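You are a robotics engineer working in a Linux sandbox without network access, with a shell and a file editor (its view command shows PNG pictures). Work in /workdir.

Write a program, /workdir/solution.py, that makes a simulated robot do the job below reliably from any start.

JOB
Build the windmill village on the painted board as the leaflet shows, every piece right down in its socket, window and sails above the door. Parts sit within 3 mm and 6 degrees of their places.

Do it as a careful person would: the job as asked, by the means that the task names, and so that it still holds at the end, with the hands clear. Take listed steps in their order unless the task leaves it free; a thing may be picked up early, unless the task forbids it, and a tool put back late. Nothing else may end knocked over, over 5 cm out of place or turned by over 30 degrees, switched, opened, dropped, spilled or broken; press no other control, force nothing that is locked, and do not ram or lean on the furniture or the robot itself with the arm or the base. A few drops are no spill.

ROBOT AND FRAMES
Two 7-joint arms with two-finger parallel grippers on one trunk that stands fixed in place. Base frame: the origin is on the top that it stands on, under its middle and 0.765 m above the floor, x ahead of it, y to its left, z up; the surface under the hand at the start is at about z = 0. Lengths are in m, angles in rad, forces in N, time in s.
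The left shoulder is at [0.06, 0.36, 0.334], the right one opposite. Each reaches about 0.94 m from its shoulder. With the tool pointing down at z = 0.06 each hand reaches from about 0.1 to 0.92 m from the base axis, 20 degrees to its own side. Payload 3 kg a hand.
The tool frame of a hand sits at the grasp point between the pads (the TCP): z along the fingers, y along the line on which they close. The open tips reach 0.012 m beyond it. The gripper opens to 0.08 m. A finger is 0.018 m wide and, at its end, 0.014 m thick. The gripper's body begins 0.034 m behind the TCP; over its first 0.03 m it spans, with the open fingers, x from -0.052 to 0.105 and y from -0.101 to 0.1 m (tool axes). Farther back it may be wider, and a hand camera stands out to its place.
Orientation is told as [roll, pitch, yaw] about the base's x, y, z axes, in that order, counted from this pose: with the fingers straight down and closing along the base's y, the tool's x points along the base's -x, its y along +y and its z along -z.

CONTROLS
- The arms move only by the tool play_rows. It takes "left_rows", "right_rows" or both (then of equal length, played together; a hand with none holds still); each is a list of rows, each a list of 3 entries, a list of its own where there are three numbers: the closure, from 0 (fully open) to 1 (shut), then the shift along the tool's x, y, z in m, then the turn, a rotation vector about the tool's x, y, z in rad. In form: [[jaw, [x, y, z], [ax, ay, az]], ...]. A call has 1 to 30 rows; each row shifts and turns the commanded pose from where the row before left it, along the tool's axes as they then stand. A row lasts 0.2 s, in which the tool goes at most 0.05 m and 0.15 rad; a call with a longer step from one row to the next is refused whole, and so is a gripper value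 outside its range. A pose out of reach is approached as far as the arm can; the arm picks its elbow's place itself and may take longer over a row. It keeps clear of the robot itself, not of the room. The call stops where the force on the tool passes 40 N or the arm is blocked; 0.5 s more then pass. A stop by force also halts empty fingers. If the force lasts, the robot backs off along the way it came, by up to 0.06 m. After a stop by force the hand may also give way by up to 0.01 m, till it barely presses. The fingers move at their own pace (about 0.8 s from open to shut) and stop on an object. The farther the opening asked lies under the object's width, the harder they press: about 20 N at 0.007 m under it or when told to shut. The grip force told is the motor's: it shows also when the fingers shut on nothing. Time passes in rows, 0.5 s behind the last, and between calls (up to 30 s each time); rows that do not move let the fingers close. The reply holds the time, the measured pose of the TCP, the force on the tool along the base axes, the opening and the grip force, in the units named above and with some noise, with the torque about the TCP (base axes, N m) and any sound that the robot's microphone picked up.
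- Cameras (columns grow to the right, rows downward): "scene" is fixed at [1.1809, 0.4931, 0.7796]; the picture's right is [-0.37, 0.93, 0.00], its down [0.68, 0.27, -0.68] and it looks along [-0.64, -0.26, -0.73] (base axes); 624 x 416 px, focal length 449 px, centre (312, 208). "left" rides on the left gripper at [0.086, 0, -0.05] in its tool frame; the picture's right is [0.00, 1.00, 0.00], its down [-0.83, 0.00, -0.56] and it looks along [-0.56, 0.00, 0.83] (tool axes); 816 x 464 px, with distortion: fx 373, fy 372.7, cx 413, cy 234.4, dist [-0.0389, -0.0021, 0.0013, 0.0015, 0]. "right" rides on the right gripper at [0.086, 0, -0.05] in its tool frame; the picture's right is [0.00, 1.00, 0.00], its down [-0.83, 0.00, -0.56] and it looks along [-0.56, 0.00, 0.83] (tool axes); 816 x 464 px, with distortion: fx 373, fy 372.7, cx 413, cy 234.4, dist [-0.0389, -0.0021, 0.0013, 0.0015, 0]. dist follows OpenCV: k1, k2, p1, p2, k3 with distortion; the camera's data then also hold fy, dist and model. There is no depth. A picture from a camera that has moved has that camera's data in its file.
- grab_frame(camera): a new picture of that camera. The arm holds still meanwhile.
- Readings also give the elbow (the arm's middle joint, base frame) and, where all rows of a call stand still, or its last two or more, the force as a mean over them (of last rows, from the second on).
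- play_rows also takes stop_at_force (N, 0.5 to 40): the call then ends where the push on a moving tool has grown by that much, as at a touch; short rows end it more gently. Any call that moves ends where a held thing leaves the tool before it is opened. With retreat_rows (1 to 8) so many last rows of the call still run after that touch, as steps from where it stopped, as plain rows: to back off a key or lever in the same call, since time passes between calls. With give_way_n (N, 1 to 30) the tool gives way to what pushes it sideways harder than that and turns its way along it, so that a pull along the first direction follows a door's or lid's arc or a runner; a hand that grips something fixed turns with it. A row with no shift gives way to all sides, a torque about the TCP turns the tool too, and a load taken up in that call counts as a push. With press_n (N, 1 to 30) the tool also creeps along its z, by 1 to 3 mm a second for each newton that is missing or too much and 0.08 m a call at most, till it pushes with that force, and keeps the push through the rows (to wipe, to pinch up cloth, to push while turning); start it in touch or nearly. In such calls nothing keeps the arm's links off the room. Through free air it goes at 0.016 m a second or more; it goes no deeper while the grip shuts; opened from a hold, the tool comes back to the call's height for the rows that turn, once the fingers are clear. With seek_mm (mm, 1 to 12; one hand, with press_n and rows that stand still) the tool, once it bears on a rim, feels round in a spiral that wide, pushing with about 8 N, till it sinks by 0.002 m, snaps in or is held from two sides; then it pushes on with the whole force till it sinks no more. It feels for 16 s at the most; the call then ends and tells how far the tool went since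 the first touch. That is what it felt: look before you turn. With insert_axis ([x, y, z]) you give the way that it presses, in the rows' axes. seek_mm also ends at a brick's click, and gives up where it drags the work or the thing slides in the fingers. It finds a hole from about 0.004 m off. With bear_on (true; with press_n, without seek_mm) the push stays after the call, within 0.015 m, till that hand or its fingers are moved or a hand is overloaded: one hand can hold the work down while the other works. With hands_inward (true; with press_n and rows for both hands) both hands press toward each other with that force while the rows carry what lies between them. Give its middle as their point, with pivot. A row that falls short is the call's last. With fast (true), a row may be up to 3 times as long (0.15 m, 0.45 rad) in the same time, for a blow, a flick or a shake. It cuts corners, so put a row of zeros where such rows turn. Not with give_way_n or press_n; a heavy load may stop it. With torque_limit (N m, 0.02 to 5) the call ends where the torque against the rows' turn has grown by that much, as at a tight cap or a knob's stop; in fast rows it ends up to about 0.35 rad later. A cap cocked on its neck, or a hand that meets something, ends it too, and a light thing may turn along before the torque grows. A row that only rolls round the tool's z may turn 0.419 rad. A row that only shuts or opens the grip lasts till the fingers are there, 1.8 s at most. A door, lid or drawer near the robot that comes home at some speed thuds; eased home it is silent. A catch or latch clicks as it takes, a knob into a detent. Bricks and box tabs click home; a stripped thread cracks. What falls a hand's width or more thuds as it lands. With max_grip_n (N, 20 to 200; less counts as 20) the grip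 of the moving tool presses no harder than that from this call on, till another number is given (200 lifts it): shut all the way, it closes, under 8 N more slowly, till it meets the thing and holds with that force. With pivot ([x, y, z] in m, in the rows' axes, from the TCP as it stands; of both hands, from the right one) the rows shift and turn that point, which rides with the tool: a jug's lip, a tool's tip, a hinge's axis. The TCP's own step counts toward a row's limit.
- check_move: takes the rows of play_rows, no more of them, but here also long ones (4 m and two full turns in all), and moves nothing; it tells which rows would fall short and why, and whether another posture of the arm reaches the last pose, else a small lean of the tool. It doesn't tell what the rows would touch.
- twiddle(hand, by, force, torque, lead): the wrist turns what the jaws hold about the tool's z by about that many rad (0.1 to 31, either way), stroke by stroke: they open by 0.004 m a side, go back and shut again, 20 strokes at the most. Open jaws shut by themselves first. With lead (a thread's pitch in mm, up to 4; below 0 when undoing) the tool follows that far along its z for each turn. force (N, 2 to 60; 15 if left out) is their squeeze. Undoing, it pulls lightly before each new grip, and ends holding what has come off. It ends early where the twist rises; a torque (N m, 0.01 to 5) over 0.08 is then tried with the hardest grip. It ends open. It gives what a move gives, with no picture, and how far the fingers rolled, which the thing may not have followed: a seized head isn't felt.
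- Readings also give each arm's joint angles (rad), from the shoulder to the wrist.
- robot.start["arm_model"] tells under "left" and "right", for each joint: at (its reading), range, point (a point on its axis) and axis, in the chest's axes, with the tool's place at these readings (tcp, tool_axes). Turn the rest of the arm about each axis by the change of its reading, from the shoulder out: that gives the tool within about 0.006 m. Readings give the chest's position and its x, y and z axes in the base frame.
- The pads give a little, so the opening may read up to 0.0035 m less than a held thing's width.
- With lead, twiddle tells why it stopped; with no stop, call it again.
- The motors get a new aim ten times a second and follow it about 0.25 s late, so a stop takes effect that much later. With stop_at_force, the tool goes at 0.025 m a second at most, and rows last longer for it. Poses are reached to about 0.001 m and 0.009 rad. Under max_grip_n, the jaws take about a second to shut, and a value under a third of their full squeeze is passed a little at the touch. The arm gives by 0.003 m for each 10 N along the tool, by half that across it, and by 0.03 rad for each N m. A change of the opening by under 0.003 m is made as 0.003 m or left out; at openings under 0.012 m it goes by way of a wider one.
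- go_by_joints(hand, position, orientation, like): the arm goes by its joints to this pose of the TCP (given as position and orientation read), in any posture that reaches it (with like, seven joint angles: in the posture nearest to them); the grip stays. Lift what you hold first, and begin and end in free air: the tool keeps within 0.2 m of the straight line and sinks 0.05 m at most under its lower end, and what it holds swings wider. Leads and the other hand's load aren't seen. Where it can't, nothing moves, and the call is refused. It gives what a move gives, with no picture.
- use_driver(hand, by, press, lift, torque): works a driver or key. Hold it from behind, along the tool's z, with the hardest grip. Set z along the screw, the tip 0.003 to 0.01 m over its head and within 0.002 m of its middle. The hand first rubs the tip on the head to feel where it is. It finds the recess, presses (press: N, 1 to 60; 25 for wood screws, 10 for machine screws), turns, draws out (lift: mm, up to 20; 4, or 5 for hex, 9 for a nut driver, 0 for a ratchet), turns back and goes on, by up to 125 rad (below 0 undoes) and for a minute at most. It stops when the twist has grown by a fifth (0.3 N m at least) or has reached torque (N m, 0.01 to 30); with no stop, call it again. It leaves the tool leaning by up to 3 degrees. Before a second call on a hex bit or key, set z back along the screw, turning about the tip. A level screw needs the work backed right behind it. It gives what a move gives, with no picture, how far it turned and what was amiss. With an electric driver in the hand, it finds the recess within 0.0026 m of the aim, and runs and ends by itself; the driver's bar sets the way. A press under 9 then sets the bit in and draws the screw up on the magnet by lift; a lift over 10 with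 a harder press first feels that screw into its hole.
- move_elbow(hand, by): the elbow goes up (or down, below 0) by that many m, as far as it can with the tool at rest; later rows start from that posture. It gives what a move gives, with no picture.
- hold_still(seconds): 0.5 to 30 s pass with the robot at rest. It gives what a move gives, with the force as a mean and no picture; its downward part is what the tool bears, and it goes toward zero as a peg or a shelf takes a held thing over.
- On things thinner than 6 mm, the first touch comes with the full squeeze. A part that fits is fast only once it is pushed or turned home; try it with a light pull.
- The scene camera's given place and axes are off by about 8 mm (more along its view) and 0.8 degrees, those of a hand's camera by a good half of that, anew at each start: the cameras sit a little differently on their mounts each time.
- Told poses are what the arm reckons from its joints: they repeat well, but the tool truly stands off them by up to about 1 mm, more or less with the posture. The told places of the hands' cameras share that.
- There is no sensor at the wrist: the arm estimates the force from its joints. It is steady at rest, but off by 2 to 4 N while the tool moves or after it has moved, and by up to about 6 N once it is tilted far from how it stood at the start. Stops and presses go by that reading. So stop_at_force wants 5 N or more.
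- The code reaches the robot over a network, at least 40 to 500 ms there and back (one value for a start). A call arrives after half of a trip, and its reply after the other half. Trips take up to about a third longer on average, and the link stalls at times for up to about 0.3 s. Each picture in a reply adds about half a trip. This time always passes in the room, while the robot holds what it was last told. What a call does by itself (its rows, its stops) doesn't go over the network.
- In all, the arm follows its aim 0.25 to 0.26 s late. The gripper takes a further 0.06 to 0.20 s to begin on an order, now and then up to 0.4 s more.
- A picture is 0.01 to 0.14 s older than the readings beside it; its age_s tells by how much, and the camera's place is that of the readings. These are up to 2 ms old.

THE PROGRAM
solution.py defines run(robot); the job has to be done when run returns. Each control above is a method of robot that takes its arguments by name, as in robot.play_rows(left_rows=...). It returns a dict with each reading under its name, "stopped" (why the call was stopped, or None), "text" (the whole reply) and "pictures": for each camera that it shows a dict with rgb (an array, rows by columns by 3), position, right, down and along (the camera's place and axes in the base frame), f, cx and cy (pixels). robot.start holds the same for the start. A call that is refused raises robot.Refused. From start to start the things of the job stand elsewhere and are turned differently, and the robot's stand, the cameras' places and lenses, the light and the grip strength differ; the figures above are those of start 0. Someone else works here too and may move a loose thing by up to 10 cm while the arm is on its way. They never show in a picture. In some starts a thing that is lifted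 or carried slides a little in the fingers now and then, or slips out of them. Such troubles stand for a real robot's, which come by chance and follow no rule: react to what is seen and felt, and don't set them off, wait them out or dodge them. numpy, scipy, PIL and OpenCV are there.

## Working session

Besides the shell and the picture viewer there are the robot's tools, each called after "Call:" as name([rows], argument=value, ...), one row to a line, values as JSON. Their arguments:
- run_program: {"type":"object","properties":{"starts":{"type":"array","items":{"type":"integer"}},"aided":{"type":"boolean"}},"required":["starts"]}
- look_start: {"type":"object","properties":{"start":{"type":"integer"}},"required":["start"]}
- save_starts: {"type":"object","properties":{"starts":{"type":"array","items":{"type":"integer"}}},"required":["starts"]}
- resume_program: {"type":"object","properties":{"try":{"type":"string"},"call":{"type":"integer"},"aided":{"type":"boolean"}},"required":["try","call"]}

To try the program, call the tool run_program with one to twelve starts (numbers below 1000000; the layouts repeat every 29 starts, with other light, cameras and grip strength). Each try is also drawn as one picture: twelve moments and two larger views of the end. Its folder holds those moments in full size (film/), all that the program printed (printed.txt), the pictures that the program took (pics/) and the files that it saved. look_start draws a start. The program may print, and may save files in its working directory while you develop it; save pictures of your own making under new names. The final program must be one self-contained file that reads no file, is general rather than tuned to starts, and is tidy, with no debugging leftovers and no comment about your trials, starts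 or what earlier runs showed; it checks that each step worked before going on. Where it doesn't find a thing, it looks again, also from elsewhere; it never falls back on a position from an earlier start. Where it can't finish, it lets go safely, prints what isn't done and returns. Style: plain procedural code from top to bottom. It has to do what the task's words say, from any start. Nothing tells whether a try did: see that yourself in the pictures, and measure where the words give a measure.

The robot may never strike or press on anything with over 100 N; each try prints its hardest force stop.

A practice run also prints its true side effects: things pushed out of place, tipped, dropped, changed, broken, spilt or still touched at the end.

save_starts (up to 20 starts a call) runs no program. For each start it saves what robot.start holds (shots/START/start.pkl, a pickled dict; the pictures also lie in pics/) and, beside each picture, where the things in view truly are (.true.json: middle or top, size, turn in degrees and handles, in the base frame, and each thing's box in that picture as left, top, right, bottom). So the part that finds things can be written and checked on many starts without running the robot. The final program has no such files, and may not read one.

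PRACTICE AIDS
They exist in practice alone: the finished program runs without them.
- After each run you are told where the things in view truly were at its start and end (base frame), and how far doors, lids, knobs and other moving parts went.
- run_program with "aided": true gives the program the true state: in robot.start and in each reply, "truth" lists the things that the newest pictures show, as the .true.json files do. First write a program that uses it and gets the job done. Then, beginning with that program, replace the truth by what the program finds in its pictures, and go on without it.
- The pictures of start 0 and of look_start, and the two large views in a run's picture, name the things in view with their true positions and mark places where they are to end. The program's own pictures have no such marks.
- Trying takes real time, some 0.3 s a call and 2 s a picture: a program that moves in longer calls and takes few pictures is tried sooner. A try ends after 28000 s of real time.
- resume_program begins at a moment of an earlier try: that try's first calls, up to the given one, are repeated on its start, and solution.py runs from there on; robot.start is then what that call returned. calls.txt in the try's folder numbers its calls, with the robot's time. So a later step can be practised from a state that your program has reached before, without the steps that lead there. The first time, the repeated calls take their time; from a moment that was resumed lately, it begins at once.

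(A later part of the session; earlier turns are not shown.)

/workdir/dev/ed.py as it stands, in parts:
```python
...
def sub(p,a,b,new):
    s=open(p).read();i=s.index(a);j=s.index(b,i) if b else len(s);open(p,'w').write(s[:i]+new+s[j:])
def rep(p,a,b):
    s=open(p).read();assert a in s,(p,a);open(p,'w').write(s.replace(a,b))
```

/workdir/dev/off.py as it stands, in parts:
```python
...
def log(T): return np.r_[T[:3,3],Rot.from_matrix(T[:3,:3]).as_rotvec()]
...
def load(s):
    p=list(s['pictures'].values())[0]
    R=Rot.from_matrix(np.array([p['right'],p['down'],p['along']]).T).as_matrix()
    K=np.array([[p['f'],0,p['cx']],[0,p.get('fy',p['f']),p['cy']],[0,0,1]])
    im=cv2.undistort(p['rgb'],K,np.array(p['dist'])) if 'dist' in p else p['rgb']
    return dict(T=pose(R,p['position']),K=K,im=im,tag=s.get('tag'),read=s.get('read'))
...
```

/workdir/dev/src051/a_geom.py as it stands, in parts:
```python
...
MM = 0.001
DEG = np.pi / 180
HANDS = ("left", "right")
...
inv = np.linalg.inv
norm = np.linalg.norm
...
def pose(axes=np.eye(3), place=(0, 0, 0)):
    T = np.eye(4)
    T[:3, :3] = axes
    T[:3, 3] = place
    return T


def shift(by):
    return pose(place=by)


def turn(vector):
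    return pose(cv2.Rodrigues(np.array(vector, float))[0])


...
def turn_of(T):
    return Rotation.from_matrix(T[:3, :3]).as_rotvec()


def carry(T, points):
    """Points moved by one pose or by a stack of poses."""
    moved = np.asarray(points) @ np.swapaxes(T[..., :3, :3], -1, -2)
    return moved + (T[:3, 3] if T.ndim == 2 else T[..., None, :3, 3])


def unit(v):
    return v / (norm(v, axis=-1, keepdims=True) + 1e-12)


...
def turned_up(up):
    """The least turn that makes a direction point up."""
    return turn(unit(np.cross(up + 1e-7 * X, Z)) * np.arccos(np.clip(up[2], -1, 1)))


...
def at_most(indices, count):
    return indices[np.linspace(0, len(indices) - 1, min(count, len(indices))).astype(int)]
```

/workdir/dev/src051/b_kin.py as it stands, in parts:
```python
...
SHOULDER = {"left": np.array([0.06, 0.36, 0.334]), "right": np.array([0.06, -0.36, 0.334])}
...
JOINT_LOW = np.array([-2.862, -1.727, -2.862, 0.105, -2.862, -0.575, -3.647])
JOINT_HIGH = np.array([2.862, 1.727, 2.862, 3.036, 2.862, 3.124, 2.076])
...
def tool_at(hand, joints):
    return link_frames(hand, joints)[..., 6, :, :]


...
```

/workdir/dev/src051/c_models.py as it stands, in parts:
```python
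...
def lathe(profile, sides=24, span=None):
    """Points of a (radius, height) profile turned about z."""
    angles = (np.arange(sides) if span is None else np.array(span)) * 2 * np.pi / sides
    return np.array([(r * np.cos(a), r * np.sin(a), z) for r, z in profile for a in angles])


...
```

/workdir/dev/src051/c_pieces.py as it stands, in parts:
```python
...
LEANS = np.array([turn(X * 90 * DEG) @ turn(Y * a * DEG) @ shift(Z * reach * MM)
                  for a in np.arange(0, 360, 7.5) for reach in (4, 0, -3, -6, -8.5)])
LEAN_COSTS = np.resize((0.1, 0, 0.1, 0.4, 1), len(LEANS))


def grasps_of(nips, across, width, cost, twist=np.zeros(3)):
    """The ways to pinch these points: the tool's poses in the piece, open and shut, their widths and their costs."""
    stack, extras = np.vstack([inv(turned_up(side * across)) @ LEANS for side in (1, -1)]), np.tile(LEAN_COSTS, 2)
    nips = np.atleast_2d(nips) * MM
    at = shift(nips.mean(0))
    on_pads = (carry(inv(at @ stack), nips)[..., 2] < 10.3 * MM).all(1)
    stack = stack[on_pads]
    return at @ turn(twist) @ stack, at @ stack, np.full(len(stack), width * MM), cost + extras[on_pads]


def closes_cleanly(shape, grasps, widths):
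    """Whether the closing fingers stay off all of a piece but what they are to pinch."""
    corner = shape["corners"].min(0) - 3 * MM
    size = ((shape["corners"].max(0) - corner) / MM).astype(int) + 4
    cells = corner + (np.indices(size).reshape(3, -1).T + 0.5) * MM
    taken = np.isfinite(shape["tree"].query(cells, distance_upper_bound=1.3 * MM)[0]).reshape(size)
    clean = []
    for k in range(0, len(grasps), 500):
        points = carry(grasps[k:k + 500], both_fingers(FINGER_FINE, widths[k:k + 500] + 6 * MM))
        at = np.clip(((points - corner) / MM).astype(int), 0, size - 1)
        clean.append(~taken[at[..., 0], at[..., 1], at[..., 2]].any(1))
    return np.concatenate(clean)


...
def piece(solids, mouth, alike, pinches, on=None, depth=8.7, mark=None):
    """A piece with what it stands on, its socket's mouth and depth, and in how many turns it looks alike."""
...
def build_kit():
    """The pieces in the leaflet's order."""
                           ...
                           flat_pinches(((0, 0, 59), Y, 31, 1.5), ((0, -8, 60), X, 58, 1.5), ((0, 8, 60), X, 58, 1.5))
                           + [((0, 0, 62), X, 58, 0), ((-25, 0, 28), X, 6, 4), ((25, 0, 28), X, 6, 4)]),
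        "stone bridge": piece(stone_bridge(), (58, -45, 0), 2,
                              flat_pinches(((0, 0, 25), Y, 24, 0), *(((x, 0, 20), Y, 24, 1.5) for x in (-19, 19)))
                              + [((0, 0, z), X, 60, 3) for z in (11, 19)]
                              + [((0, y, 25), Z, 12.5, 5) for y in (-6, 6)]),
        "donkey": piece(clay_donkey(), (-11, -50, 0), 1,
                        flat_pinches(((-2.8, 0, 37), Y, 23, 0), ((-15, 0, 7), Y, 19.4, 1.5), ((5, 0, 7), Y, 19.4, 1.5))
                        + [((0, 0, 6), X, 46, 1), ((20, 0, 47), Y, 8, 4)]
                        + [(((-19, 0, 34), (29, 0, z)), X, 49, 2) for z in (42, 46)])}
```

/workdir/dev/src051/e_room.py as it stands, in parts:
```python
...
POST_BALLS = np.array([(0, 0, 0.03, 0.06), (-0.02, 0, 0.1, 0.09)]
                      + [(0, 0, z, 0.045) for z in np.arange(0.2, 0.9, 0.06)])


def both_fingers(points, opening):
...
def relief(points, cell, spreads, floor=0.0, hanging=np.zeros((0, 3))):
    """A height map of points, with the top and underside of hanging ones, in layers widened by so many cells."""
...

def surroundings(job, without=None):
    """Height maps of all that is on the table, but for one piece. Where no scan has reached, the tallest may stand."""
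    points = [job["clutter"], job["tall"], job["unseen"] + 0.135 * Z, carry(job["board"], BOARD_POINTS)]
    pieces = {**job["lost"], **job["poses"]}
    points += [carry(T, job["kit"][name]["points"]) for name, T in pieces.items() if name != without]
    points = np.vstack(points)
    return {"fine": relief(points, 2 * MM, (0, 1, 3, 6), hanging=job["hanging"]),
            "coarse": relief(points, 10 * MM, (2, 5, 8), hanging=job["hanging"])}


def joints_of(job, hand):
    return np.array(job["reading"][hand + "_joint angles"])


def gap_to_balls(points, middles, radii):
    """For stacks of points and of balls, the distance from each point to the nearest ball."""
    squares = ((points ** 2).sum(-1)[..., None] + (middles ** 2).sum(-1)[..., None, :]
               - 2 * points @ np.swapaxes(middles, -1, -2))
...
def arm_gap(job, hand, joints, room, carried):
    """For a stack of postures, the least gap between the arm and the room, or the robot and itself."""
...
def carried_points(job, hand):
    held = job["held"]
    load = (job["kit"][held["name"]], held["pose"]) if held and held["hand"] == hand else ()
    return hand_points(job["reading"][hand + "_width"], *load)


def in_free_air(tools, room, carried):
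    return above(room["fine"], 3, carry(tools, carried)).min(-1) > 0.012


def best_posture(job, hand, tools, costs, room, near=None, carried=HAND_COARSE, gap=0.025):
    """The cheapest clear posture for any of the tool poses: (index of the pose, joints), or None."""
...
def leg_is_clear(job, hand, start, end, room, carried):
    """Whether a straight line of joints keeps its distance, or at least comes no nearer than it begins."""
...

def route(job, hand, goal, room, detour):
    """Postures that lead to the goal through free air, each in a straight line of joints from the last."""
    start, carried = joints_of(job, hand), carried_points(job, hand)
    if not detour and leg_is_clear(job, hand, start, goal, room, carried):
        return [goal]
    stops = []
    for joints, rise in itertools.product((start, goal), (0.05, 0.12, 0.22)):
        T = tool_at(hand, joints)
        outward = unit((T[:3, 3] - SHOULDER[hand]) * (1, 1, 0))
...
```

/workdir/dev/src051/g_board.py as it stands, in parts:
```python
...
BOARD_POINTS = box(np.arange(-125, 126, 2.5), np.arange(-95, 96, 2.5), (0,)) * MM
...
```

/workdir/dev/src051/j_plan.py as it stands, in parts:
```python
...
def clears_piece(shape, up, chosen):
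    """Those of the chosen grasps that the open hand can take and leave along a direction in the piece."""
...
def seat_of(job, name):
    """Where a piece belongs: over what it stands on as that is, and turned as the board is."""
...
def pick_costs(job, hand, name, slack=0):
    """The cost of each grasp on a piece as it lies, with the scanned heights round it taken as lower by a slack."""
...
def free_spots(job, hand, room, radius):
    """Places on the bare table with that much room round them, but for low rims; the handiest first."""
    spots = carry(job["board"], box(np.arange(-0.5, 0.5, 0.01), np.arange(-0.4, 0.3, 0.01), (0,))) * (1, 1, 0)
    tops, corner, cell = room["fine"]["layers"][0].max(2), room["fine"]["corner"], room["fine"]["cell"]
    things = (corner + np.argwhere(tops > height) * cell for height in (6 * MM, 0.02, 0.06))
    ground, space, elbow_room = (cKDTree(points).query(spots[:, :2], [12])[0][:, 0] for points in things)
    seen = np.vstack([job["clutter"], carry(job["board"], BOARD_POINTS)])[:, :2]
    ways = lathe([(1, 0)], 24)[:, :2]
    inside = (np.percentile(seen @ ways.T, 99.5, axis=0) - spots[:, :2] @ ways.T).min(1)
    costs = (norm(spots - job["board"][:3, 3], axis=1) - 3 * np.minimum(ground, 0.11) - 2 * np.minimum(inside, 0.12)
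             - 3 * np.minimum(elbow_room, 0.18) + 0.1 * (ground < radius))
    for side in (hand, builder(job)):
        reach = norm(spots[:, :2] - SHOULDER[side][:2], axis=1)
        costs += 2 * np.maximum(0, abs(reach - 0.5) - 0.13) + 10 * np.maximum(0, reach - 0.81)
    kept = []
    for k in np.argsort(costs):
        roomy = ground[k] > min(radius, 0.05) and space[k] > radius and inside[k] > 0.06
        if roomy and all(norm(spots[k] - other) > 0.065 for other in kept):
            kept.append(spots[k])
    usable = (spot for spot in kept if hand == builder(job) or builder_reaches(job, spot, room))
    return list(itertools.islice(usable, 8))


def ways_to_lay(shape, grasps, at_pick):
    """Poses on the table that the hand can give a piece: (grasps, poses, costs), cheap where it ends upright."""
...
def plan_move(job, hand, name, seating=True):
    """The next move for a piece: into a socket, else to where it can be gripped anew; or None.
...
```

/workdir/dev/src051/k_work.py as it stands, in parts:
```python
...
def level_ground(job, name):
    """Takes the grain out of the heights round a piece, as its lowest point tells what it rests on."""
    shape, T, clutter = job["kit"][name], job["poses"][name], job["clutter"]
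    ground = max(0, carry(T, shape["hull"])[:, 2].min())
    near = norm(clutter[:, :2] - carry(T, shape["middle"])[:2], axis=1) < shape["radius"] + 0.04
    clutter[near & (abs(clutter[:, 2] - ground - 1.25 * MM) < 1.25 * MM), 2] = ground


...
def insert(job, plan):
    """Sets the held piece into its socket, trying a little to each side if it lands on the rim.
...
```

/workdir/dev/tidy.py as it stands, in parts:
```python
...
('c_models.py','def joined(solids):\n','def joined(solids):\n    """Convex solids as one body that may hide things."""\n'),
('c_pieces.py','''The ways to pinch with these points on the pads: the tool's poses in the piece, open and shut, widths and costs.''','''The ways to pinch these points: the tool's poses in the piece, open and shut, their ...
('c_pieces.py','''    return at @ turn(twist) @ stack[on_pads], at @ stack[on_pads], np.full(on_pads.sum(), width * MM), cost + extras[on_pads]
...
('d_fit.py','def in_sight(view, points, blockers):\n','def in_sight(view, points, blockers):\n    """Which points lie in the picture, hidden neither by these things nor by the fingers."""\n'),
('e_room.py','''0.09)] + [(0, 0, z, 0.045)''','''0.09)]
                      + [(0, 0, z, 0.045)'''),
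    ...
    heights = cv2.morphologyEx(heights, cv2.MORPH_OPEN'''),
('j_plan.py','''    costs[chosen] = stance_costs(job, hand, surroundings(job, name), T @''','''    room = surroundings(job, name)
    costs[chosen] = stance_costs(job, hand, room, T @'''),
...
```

```bash
cd /workdir; python3 - <<'E'
import sys; sys.path.insert(0,'dev')
from ed import *
rep('e_room.py','''                      + [(0, 0, z, 0.045) for z in np.arange(0.2, 0.9, 0.06)])
''','''                      + [(0, 0, z, 0.045) for z in np.arange(0.2, 0.9, 0.06)])
COMPASS = lathe([(1, 0)], 24)
''')
sub('e_room.py','def surroundings','def joints_of','''def surroundings(job, without=None):
    """The table's extent and height maps of all on it but one piece. Where no scan has reached, the tallest may stand."""
    seen = np.vstack([job["clutter"], carry(job["board"], BOARD_POINTS)])
    pieces = {**job["lost"], **job["poses"]}
    points = np.vstack([seen, job["tall"], job["unseen"] + 0.135 * Z]
                       + [carry(T, job["kit"][name]["points"]) for name, T in pieces.items() if name != without])
    return {"extent": np.percentile(at_most(seen, 8000) @ COMPASS.T, 99.5, axis=0),
            "fine": relief(points, 2 * MM, (0, 1, 3, 6), hanging=job["hanging"]),
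            "coarse": relief(points, 10 * MM, (2, 5, 8), hanging=job["hanging"])}


def within_table(room, points):
    """How far points lie inside the outline of what has been seen of the table."""
    return (room["extent"] - points @ COMPASS.T).min(-1)


''')
sub('e_room.py','def route(',None,'''def fall_costs(job, hand, room, start, ends):
    """For legs from one posture to others, a cost for how high and how near the table's edge they carry a piece."""
    tracks = tool_at(hand, np.linspace(start, ends, 9))[..., :3, 3]
    risks = 0.1 * tracks[..., 2] + np.maximum(0, 0.06 + 0.7 * tracks[..., 2] - within_table(room, tracks))
    return 150 * bool(job["held"]) * (norm(np.diff(tracks, axis=0), axis=2) * (risks[1:] + risks[:-1])).sum(0)


def likely_stops(job, hand, start, goal, room, carried):
    """Postures over both ends of a way and, with a piece in the hand, along it toward the table's middle."""
    found = []
    for joints, rise in itertools.product((start, goal), (0.05, 0.12, 0.22)):
        T = tool_at(hand, joints)
        outward = unit((T[:3, 3] - SHOULDER[hand]) * (1, 1, 0))
        raised = np.array([shift(rise * (Z + k * outward)) @ T for k in (0, -0.5, 0.5)])
        found.append(best_posture(job, hand, raised, (0, 0.2, 0.2), room, joints, carried))
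    places = np.linspace(*tool_at(hand, (start, goal))[:, :3, 3], 4, endpoint=False)
    between = zip(places, np.linspace(start, goal, 4, endpoint=False)) if job["held"] else ()
    for (place, joints), ring in itertools.product(between, ((0.02, 0.03), (0.07, 0.03), (0.1, 0.08))):
        spots = place + lathe([ring], 12)
        tools = np.array([pose(tool_at(hand, joints)[:3, :3], spot) for spot in spots])
        found.append(best_posture(job, hand, tools, -40 * within_table(room, spots), room, joints, carried))
    return [stop[1] for stop in found if stop]


def cheapest_route(job, hand, nodes, room, carried, detour):
    """The clear way from the first of these postures to the second, by way of any others; or None."""
    to_goal = norm(nodes - nodes[1], axis=1)
    queue, reached = [(to_goal[0], [0])], set()
    while queue:
        queue.sort(reverse=True)
        estimate, path = queue.pop()
        last = path[-1]
        if last in reached or (detour and path == [0, 1]):
            continue
        if last and not leg_is_clear(job, hand, nodes[path[-2]], nodes[last], room, carried):
            continue
        if last == 1:
            return list(nodes[path[1:]])
        reached.add(last)
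        legs = 0.2 + norm(nodes - nodes[last], axis=1) + fall_costs(job, hand, room, nodes[last], nodes)
        queue += [(estimate - to_goal[last] + legs[k] + to_goal[k], path + [k])
                  for k in range(len(nodes)) if k not in reached]
    return None


def route(job, hand, goal, room, detour):
    """Postures that lead to the goal through free air, each in a straight line of joints from the last."""
    start, carried = joints_of(job, hand), carried_points(job, hand)
    safe = not detour and fall_costs(job, hand, room, start, goal[None])[0] < 2
    if safe and leg_is_clear(job, hand, start, goal, room, carried):
        return [goal]
    stops = likely_stops(job, hand, start, goal, room, carried)
    for round_ in range(5):
        shares = job["chance"].random((24, 1))
        random = start + shares * (goal - start) + job["chance"].normal(0, 0.15 + 0.12 * round_, (24, 7))
        random += job["chance"].random((24, 1)) * ((0, -0.2, 0, 2.0, 0, 1.3, 0) - random) * (0, 1, 0.5, 1, 0, 1, 0)
        random = np.clip(random, JOINT_LOW + 0.1, JOINT_HIGH - 0.1)
        tools = tool_at(hand, random)
        good = in_free_air(tools, room, carried) & (arm_gap(job, hand, random, room, carried) > 0.03)
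        stops += list(random[good & (tools[:, 2, 3] < 0.65) & (tools[:, 0, 3] > 0)])
        way = cheapest_route(job, hand, np.array([start, goal] + stops), room, carried, detour)
        if way:
            return way
    return None


''')
sub('j_plan.py','    seen = np.vstack([job["clutter"], carry(job["board"], BOARD_POINTS)])[:, :2]','    costs = (norm(spots','''    inside = within_table(room, spots)
''')
E
cat > dev/ex2.py <<'E'
"""re-plans recorded carries"""
import sys; sys.path.insert(0,'/workdir/dev')
from dbg import *
kit=build_kit()
im=np.full((900,1300,3),255,np.uint8)
def px(p): return (int(p[0]*1200+20),int(880-(p[1]+.02)*1200))
cv2.line(im,px((0,.51)),px((1.1,.51)),(0,0,0),2)
cv2.rectangle(im,px((.424,.088)),px((.674,.278)),(0,160,0),2)
rows=[]
def stats(tr,n):
    ds=norm(np.diff(tr,axis=0),axis=1); e=np.maximum(0,.03+.7*tr[1:,2]-(.51-tr[1:,1]))
    return [n,ds.sum()*100,tr[:,2].max()*100,ds[e>0].sum()*100,(ds*e).sum()*1e4,ds[tr[1:,1]>.5].sum()*100]
for pat in sys.argv[1:]:
  for d in sorted(glob.glob('/workdir/runs/'+pat+'*')):
    if not os.path.exists(d+'/swings.txt') or int(d.split('start')[1])%29 in (7,20): continue
    sw=np.loadtxt(d+'/swings.txt')
    ev=sorted((int(os.path.basename(f)[:4]),*os.path.basename(f)[5:-4].split('_'),f) for f in glob.glob(d+'/ov/*.pkl'))
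    jobs=sorted(int(os.path.basename(f)[3:-4]) for f in glob.glob(d+'/job*.pkl'))
    for a,b in zip(ev,ev[1:]):
        if a[1]=='held' and b[1]=='held':
            legs=sw[(sw[:,0]>=a[0])&(sw[:,0]<b[0])]
            if not len(legs): continue
            hand=HANDS[int(legs[0,1])]
            job=pickle.load(open(d+'/job%d.pkl'%max([j for j in jobs if j<a[0]]+[jobs[1]]),'rb'))
            name,T,views,job['poses'],job['board']=pickle.load(open(a[3],'rb'))
            job.update(kit=kit,held=dict(hand=hand,name=name,pose=inv(views[0]['tool'])@T))
            w=norm(views[0]['fingers'][0][:3,3]-views[0]['fingers'][1][:3,3])
            job['reading'].update({hand+'_joint angles':legs[0,2:9],hand+'_width':w})
            room=surroundings(job); t=time.time(); st=route(job,hand,legs[-1,9:16],room,False); t=time.time()-t
            if st is None: print('NONE',d,a[:3]); continue
            q=[legs[0,2:9]]+st
            new=np.vstack([tool_at(hand,np.linspace(u,v,30))[:,:3,3] for u,v in zip(q,q[1:])])
            old=np.vstack([tool_at(hand,np.linspace(l[2:9],l[16:23],30))[:,:3,3] for l in legs])
            rows.append((name,stats(old,len(legs))+stats(new,len(st))+[t]))
            for p,q in zip(new,new[1:]):
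                k=np.clip((p[2]-.05)/.3,0,1); cv2.line(im,px(p),px(q),(int(255*(1-k)),0,int(255*k)),1,cv2.LINE_AA)
    print(d[-16:],room['extent'][::6],COMPASS[::6,:2].round(1).ravel() if not rows[12:] else '')
cv2.imwrite('/workdir/v/a.png',im)
A=np.array([r[1] for r in rows]);print('legs,len,maxz,risky,expo,overfloor old|new, time');print(A.mean(0),A.max(0))
for n in kit: print(n,A[[r[0]==n for r in rows]].mean(0))
E
time python3 dev/ex2.py 048 049
```

```text
/048_start124646 [ 1.05  0.51 -0.04  0.11] 
/048_start268459 [ 1.09  0.58 -0.08  0.04] 
ns/048_start2922 [ 1.03  0.54 -0.03  0.09] 
/048_start472325 [ 1.07  0.52 -0.07  0.1 ] 
/048_start798926 [ 1.15  0.51 -0.08  0.1 ] 
/048_start889598 [ 1.07  0.51 -0.07  0.1 ] 
/049_start130024 [ 1.07  0.52 -0.07  0.1 ] 
/049_start212919 [ 1.07  0.51 -0.04  0.05] 
/049_start409744 [ 1.07  0.52 -0.07  0.1 ] 
/049_start496185 [ 1.04  0.51 -0.09  0.11] 
/049_start512554 [ 1.13  0.55 -0.06  0.06] 
/049_start657326 [ 1.07  0.51 -0.04  0.1 ] 
/049_start684244 [ 1.12  0.52 -0.11  0.04] 
/049_start788297 [ 1.18  0.51 -0.07  0.1 ] 
legs,len,maxz,risky,expo,overfloor old|new, time
[ 1.98 36.05 15.99  6.53 41.26  0.74  1.76 29.44 13.24  0.59  1.19  0.    0.36] [  6.   106.37  38.27  56.81 765.71  40.82   4.    67.27  27.8   22.91 107.43   0.     1.04]
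tower foot [ 1.71 36.1  14.45  4.95 20.14  0.    1.86 30.7  11.12  0.95  0.88  0.    0.34]
tower top [ 1.5  39.1  15.93  3.55 19.52  0.    1.43 34.07 13.21  0.26  0.56  0.    0.32]
mill roof [ 1.86 31.47 16.16  0.05  0.01  0.    1.79 28.43 15.66  0.05  0.01  0.    0.45]
tall cypress [ 1.79 21.35 14.8   0.    0.    0.    1.07 20.82 14.43  0.    0.    0.    0.07]
short cypress [ 2.19 45.55 21.85  8.5  51.77  0.1   2.24 33.86 16.28  0.    0.    0.    0.44]
olive tree [ 1.4  22.55 10.77  0.    0.    0.    1.4  20.93 10.6   0.    0.    0.    0.23]
sail cross [ 1.88 28.02 16.13  0.07  0.03  0.    1.25 27.09 15.31  0.07  0.03  0.    0.18]
stone well [ 1.93 32.03 14.07  3.2  19.86  0.    1.93 26.49 10.9   0.53  0.83  0.    0.39]
well roof [ 1.95 35.91 16.45  7.94 58.56  2.12  1.8  25.07 12.67  0.31  0.42  0.    0.41]
stone bridge [  2.57  48.78  15.08  20.1  139.38   3.27   2.05  34.07  10.28   1.     1.37   0.     0.5 ]
donkey [ 2.47 43.97 17.42 13.9  78.45  1.09  2.11 37.61 14.7   2.88  7.77  0.    0.53]
real	1m39.894s
user	1m51.763s
sys	0m1.469s
```

View /workdir/v/a.png

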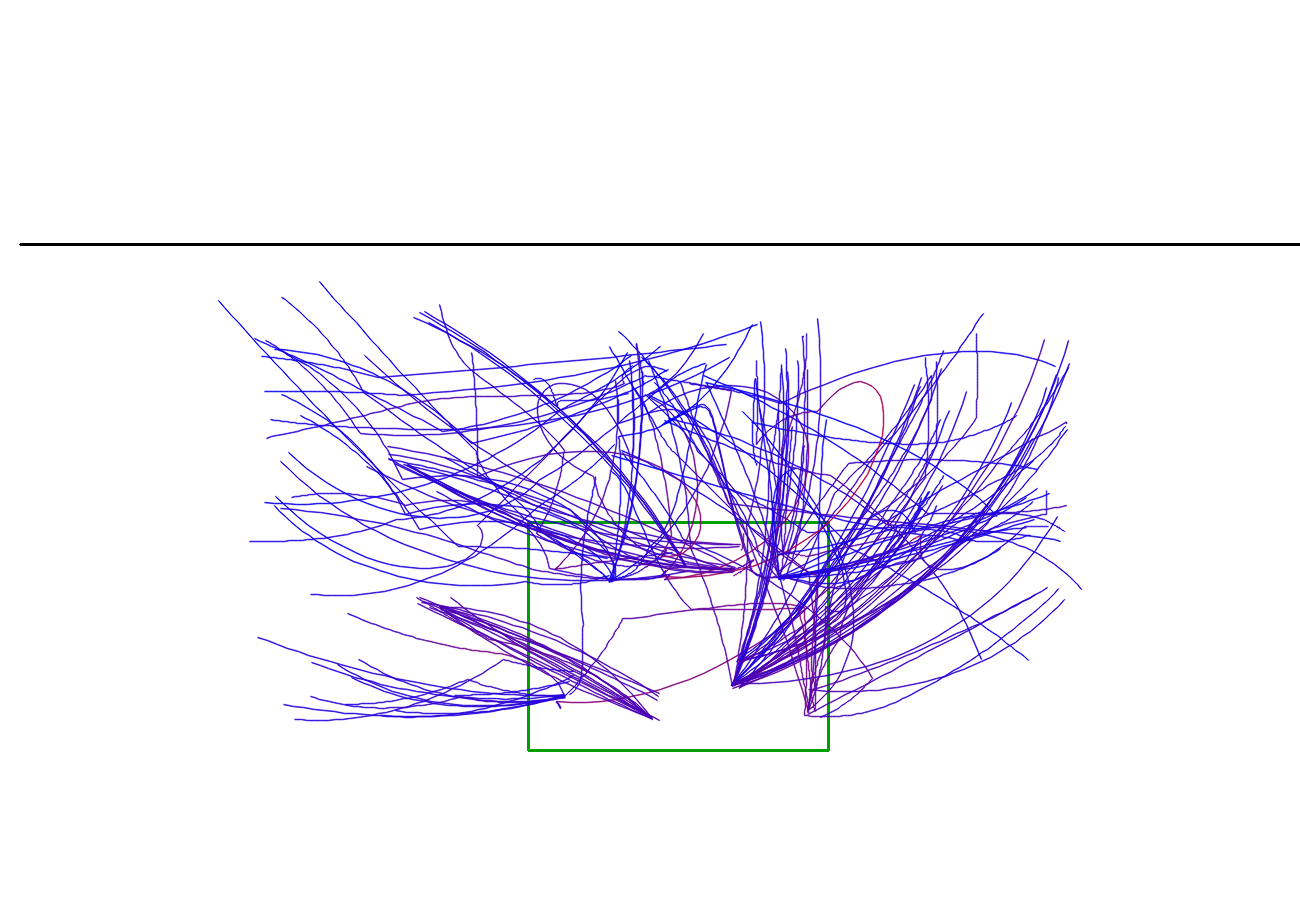

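```bash
cd /workdir; cat > dev/ex3.py <<'E'
import sys; sys.path.insert(0,'/workdir/dev')
from dbg import *
import re
for f in sorted(glob.glob('/workdir/runs/*/log.txt')):
    if not os.path.exists(f[:-7]+'swings.txt'): continue
    for l in open(f):
        if 'STOP go_by_joints' in l and 'left the' in l:
            c=int(l.split()[1][1:]); sw=np.loadtxt(f[:-7]+'swings.txt'); s=sw[sw[:,0]==c-1][0]; h=HANDS[int(s[1])]
            Q=np.linspace(s[2:9],s[9:16],200); tr=tool_at(h,Q); T=tool_at(h,s[16:23])
            k=norm(tr[:,:3,3]-T[:3,3],axis=1).argmin()
            print(f.split('/')[3],c,'share',k/199,'t',s[-1],'start',tr[0,:3,3]*1000,'end',tr[-1,:3,3]*1000,'off',(T-tr[k])[:3,3]*1000,'ang',turn_of(T@inv(tr[k]))/DEG)
            print('   ',s[2:9],s[9:16],s[16:23])
for d in sorted(glob.glob('/workdir/runs/04[89]*')):
    jobs=sorted(int(os.path.basename(f)[3:-4]) for f in glob.glob(d+'/job*.pkl'))
    job=pickle.load(open(d+'/job%d.pkl'%jobs[-1],'rb')); y=-carry(inv(job['board']),job['clutter'])[:,1]
    print(d[-12:],len(y),np.percentile(y,[99.5,99,98,97,95])*1000)
E
python3 dev/ex3.py
```

```text
025_start107 346 share 0.5628140703517588 t 2.4 start [ 818.18 -230.39   74.27] end [ 710.95 -219.48  107.86] off [-0.07  0.64 -0.41] ang [-0.09 -0.57  0.19]
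    [ 0.33  1.06 -0.26  1.1   0.26  1.01 -0.46] [ 0.27  0.65 -0.07  1.74  0.1   0.78 -1.61] [ 0.28  0.82 -0.13  1.47  0.15  0.86 -1.1 ]
035_start94 1891 share 0.7839195979899497 t 1.7 start [ 629.43 -342.79   67.16] end [ 723.72 -233.85  356.86] off [ 0.65  1.43 -0.14] ang [0.2  0.54 0.38]
    [-0.04  0.55  0.05  2.01  0.06  0.73 -1.57] [ 0.05  0.21  0.15  1.83 -0.02  0.77 -1.71] [ 0.01  0.29  0.15  1.86 -0.    0.78 -1.68]
043_start130 399 share 0.9597989949748744 t 1.9 start [757.25 303.7   65.4 ] end [722.39 218.7  155.56] off [ 1.25 -0.36  0.72] ang [ 0.3  -0.43  0.18]
    [ 0.1   0.81 -0.03  1.57  0.02  0.76 -0.48] [ 0.13  0.55  0.08  1.79  0.    0.7  -0.63] [ 0.14  0.56  0.07  1.78 -0.    0.7  -0.62]
045_start131 456 share 0.5477386934673367 t 2.2 start [709.16 389.86  69.11] end [695.14 251.18 108.6 ] off [-0.07 -0.54 -0.88] ang [ 1.25 -7.86  0.44]
    [-0.07  1.01  0.05  1.13 -0.07  1.53 -0.04] [ 0.04  0.9   0.1   1.25  0.14  1.51 -1.27] [-0.02  0.83  0.09  1.41  0.02  1.29 -0.7 ]
049_start130024 1081 share 0.2964824120603015 t 2.4 start [900.21 325.19  77.49] end [636.4  231.56  74.04] off [-0.46  1.56  0.15] ang [-1.55 -5.11 -0.33]
    [ 0.01  1.13  0.04  1.07 -0.09  0.55  0.09] [-0.11  0.55  0.28  2.08  0.5   0.54 -1.87] [-0.04  0.94  0.14  1.45  0.14  0.4  -0.56]
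049_start512554 328 share 1.0 t 2.0 start [862.74 401.24  80.65] end [862.88 400.66 130.73] off [0.26 0.41 0.52] ang [ 0.16  0.22 -0.04]
    [ 0.02  1.13 -0.1   0.97  0.01  0.95 -2.49] [ 0.01  1.04 -0.09  0.99 -0.    1.01 -2.49] [ 0.02  1.04 -0.09  0.98  0.    1.02 -2.49]
_start124646 79454 [323.83 321.79 315.84 309.78 289.88]
_start268459 82437 [384.77 351.02 308.75 301.32 289.08]
48_start2907 102837 [321.56 315.83 306.07 298.03 283.92]
48_start2920 85178 [323.68 320.65 313.6  302.85 286.09]
48_start2922 86911 [362.9  330.9  322.86 317.22 303.74]
_start472325 78585 [340.73 323.64 318.13 312.97 296.6 ]
_start798926 80877 [324.26 320.38 314.52 306.77 286.84]
_start889598 82882 [332.85 324.85 318.48 312.6  298.87]
_start130024 83464 [353.   331.68 321.62 314.81 298.74]
_start212919 73586 [324.29 320.64 316.49 310.34 291.06]
_start409744 87292 [343.53 325.79 319.67 313.63 299.62]
_start496185 73058 [324.27 322.22 314.34 308.27 290.25]
_start512554 80215 [351.93 310.05 300.35 296.24 285.98]
_start657326 74805 [322.46 316.67 306.6  296.59 281.55]
_start684244 74024 [346.58 324.78 318.78 312.79 300.79]
_start788297 91779 [328.82 323.22 317.22 312.57 300.84]
```

```bash
cd /workdir; python3 - <<'E'
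import sys; sys.path.insert(0,'dev')
from ed import *
rep('e_room.py','COMPASS.T, 99.5, axis=0','COMPASS.T, 98.5, axis=0')
rep('c_pieces.py','''                        + [((0, 0, 6), X, 46, 1), ((20, 0, 47), Y, 8, 4)]
''','''                        + [((0, y, z), X, 46, 0.5) for y, z in ((0, 6), (-3, 12), (3, 12))] + [((20, 0, 47), Y, 8, 4)]
''')
E
cat > dev/t61.py <<'E'
import sys; sys.path.insert(0,'/workdir/dev')
from dbg import *
kit=build_kit(); sh=kit['donkey']; print(np.unique((sh['widths']*1000).round(),return_counts=True))
class R:
    def check_move(s,**k): return {'text':''}
for d in sys.argv[1:]:
    d='/workdir/runs/'+d
    c=[int(l.split()[1][1:]) for l in open(d+'/log.txt') if '== donkey' in l][0]
    job=pickle.load(open(d+'/job%d.pkl'%c,'rb')); job.update(kit=kit,robot=R()); job.setdefault('tight',False)
    f=sorted(glob.glob(d+'/ov/*look_donkey.pkl'))[0]; job['poses']['donkey']=pickle.load(open(f,'rb'))[1]; level_ground(job,'donkey')
    t=time.time(); r=plan_move(job,'left','donkey')
    G=sh['grasps'][r['grasp']];T=seat_of(job,r['socket'])@r['spin'] if r['socket'] else r['pose']
    tl=lambda T: round(np.arccos(-T[2,2])/DEG)
    pc=pick_costs(job,'left','donkey')
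    print(d[-12:],r['socket'],T[:3,3]*1000,'w',round(sh['widths'][r['grasp']]*1000),G[:3,3]*1000,tl(job['poses']['donkey']@G),tl(T@G),180-tl(T),'%.0fs'%(time.time()-t),{w:(int(np.isfinite(pc[m]).sum()),round(float(pc[m].min()),1)) for w in (46,49) for m in [(sh['widths']*1000).round()==w]})
E
python3 dev/t61.py 037_start191 036_start162 049_start130024 049_start212919 049_start512554 049_start684244 048_start2922 037_start106 049_start496185
```

```text
(array([ 8., 19., 23., 25., 29., 34., 38., 46., 49.]), array([ 341,  960,  480, 3501, 1920, 2607, 1606, 1415,  772]))
037_start191 None [550.58 392.04   0.  ] w 49 [ 5.    4.24 44.24] 42 45 0 3s {46: (92, 1.2), 49: (78, 2.5)}Traceback (most recent call last):
  File "/workdir/dev/t61.py", line 10, in <module>
    f=sorted(glob.glob(d+'/ov/*look_donkey.pkl'))[0]; job['poses']['donkey']=pickle.load(open(f,'rb'))[1]; level_ground(job,'donkey')
      ~~~~~~~~~~~~~~~~~~~~~~~~~~~~~~~~~~~~~~~~~~~^^^
IndexError: list index out of range
```

```bash
cd /workdir; cat >> dev/t61.py <<'E'
    if os.environ.get('V'):
        g,laid,c=ways_to_lay(sh,sh['grips'],pc)
        for w in (46,49):
            ks=[k for k in np.argsort(c) if round(sh['widths'][g[k]]*1000)==w][:7]
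            for k in ks: print('   ',w,sh['grasps'][g[k]][:3,3]*1000,'cost %.1f pick %.1f'%(c[k],pc[g[k]]),tl(job['poses']['donkey']@sh['grasps'][g[k]]),tl(laid[k]@sh['grasps'][g[k]]),'tilt',180-tl(laid[k]),len(clears_piece(sh,laid[k,2,:3],g[k:k+1])))
        print(job['poses']['donkey'].round(3))
E
V=1 python3 dev/t61.py 037_start191 049_start130024
```

```text
(array([ 8., 19., 23., 25., 29., 34., 38., 46., 49.]), array([ 341,  960,  480, 3501, 1920, 2607, 1606, 1415,  772]))
037_start191 None [550.58 392.04   0.  ] w 49 [ 5.    4.24 44.24] 42 45 0 3s {46: (92, 1.2), 49: (78, 2.5)}
    46 [ 0.    9.74 17.17] cost 5.1 pick 3.0 35 45 tilt 7 0
    46 [ 0.    9.74 17.17] cost 5.5 pick 3.0 35 38 tilt 15 0
    46 [-0.    6.65 16.76] cost 5.6 pick 4.1 50 30 tilt 8 0
    46 [ 0.   10.36 16.25] cost 5.6 pick 2.8 27 45 tilt 15 0
    46 [-0.    7.24 16.24] cost 5.9 pick 3.7 42 30 tilt 15 0
    46 [-0.    6.65 16.76] cost 6.1 pick 4.1 50 23 tilt 15 0
    46 [-0.    8.17 18.74] cost 7.2 pick 5.7 50 30 tilt 8 0
    49 [ 5.    4.24 44.24] cost 5.5 pick 4.2 42 45 tilt 0 1
    49 [ 5.    5.54 42.3 ] cost 5.6 pick 2.8 20 68 tilt 0 1
    49 [ 5.    4.76 43.65] cost 5.6 pick 3.9 35 52 tilt 0 1
    49 [ 5.    4.76 41.65] cost 5.6 pick 3.9 35 52 tilt 0 1
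    49 [ 5.    5.54 42.3 ] cost 5.8 pick 2.8 20 60 tilt 8 1
    49 [ 5.   5.2 43. ] cost 5.9 pick 3.7 27 60 tilt 0 1
    49 [ 5.   5.2 41. ] cost 5.9 pick 3.7 27 60 tilt 0 1
[[ 0.7  -0.03  0.71  0.39]
 [ 0.72  0.04 -0.7   0.42]
 [-0.    1.    0.05  0.02]
 [ 0.    0.    0.    1.  ]]
_start130024 None [558.18 390.59   0.  ] w 49 [ 5.    7.85 41.25] 19 68 0 3s {46: (20, 2.8), 49: (1, 15.1)}
    46 [ 0.   10.85 15.25] cost 19.1 pick 13.6 19 45 tilt 23 1
    46 [ 0.   11.21  9.8 ] cost 21.6 pick 2.8 18 15 tilt 90 1
    46 [-0.   11.21  9.8 ] cost 21.6 pick 2.9 18 15 tilt 90 1
    46 [ 0.   11.43 10.89] cost 21.8 pick 3.1 11 8 tilt 90 1
    46 [-0.   10.85  8.75] cost 21.9 pick 3.0 26 23 tilt 90 1
    46 [ 0.   10.85  8.75] cost 22.0 pick 3.0 26 23 tilt 90 1
    46 [-0.   11.43 10.89] cost 22.1 pick 3.4 11 8 tilt 90 1
    49 [ 5.    7.85 41.25] cost 17.9 pick 15.1 19 68 tilt 0 1
    49 [ 5.    7.85 41.25] cost 18.1 pick 15.1 19 60 tilt 8 1
    49 [ 5.    7.85 41.25] cost 18.4 pick 15.1 19 52 tilt 15 1
    49 [ 5.    7.85 41.25] cost 20.6 pick 15.1 19 45 tilt 23 1
    49 [ 5.    7.85 41.25] cost 34.1 pick 15.1 19 23 tilt 90 1
    49 [ 5.    7.85 41.25] cost 34.3 pick 15.1 19 15 tilt 83 1
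    49 [ 5.    7.85 41.25] cost 35.2 pick 15.1 19 8 tilt 75 1
[[ 0.69 -0.04  0.72  0.39]
 [ 0.72  0.04 -0.69  0.42]
 [-0.    1.    0.06  0.02]
 [ 0.    0.    0.    1.  ]]
```

```bash
cd /workdir; cp dev/src051/c_pieces.py src/c_pieces.py; python3 - <<'E'
import sys; sys.path.insert(0,'dev')
from ed import *
rep('c_pieces.py','''LEAN_COSTS = np.resize((0.1, 0, 0.1, 0.4, 1), len(LEANS))
''','')
sub('c_pieces.py','    stack, extras = np.vstack','def closes_cleanly','''    stack = np.vstack([inv(turned_up(side * across)) @ LEANS for side in (1, -1)])
    nips = np.atleast_2d(nips) * MM
    at = shift(nips.mean(0))
    from_tips = 12 - carry(inv(at @ stack), nips)[..., 2].max(1) / MM
    extras = np.interp(from_tips, (1.7, 3.5, 6, 9, 12, 16), (1.8, 1, 0.4, 0.1, 0, 0.1))
    stack, extras = stack[from_tips > 1.7], extras[from_tips > 1.7]
    return at @ turn(twist) @ stack, at @ stack, np.full(len(stack), width * MM), cost + extras


''')
E
python3 dev/t61.py 037_start191 049_start130024 049_start212919 049_start512554 049_start684244 048_start2922 037_start106 049_start496185 049_start409744 049_start788297 048_start472325 048_start124646 048_start889598; awk 'length>120{print FILENAME": "FNR}' src/*.py
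```

```text
(array([ 8., 19., 23., 25., 29., 34., 38., 46., 49.]), array([ 341,  960,  480, 3501, 1920, 2607, 1606,  480,  772]))
037_start191 None [550.58 392.04   0.  ] w 49 [ 5.    5.54 42.3 ] 20 68 0 3s {46: (33, 2.3), 49: (78, 2.8)}
_start130024 None [558.18 390.59   0.  ] w 49 [ 5.    7.85 41.25] 19 68 0 3s {46: (2, 4.3), 49: (1, 15.8)}
_start212919 None [507.85 386.     0.  ] w 49 [ 5.  0. 38.] 60 60 0 3s {46: (0, inf), 49: (44, 4.6)}
_start512554 None [507.8  415.93   0.  ] w 49 [ 5.  0. 40.] 60 60 0 4s {46: (0, inf), 49: (42, 5.2)}
_start684244 None [517.23 394.91   0.  ] w 49 [ 5.   -2.83 37.17] 45 45 0 3s {46: (0, inf), 49: (99, 4.1)}
48_start2922 None [509.88 389.49   0.  ] w 49 [ 5.   -2.3  43.54] 44 23 0 3s {46: (0, inf), 49: (6, 9.3)}
037_start106 None [509.58 379.56   0.  ] w 49 [ 5.  0. 38.] 45 45 0 3s {46: (0, inf), 49: (74, 4.0)}
_start496185 donkey [560.07 232.59  10.23] w 49 [ 5.   -7.85 41.25] 67 67 0 2s {46: (0, inf), 49: (226, 2.7)}
_start409744 donkey [560.8  233.07  11.11] w 49 [ 5.   -7.85 41.25] 67 68 0 2s {46: (0, inf), 49: (227, 2.7)}
_start788297 donkey [559.84 232.77  10.47] w 49 [ 5.  -5.2 41. ] 60 60 0 2s {46: (0, inf), 49: (75, 4.0)}
_start472325 donkey [559.87 233.44  10.5 ] w 49 [ 5.   -8.21 42.2 ] 75 75 0 2s {46: (0, inf), 49: (227, 2.8)}
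_start124646 donkey [560.25 232.87  10.66] w 49 [ 5.   -7.85 41.25] 68 68 0 2s {46: (0, inf), 49: (236, 2.8)}
_start889598 donkey [560.28 233.41  10.71] w 8 [24.76 -0.   50.65] 53 52 0 2s {46: (0, inf), 49: (0, inf)}
src/e_room.py: 56
```

```bash
cd /workdir; python3 - <<'E'
import sys; sys.path.insert(0,'dev')
from ed import *
rep('e_room.py','''"""The table's extent and height maps of all on it but one piece. Where no scan has reached, the tallest may stand."""''','''"""The table's extent, and height maps of all that is on it but for one piece.

    Where no scan has reached, the tallest piece may stand."""''')
E
./build.sh "dict(limit=1500,quiet=2,total=4800,hard=2)"
```

```text
(no output)
```

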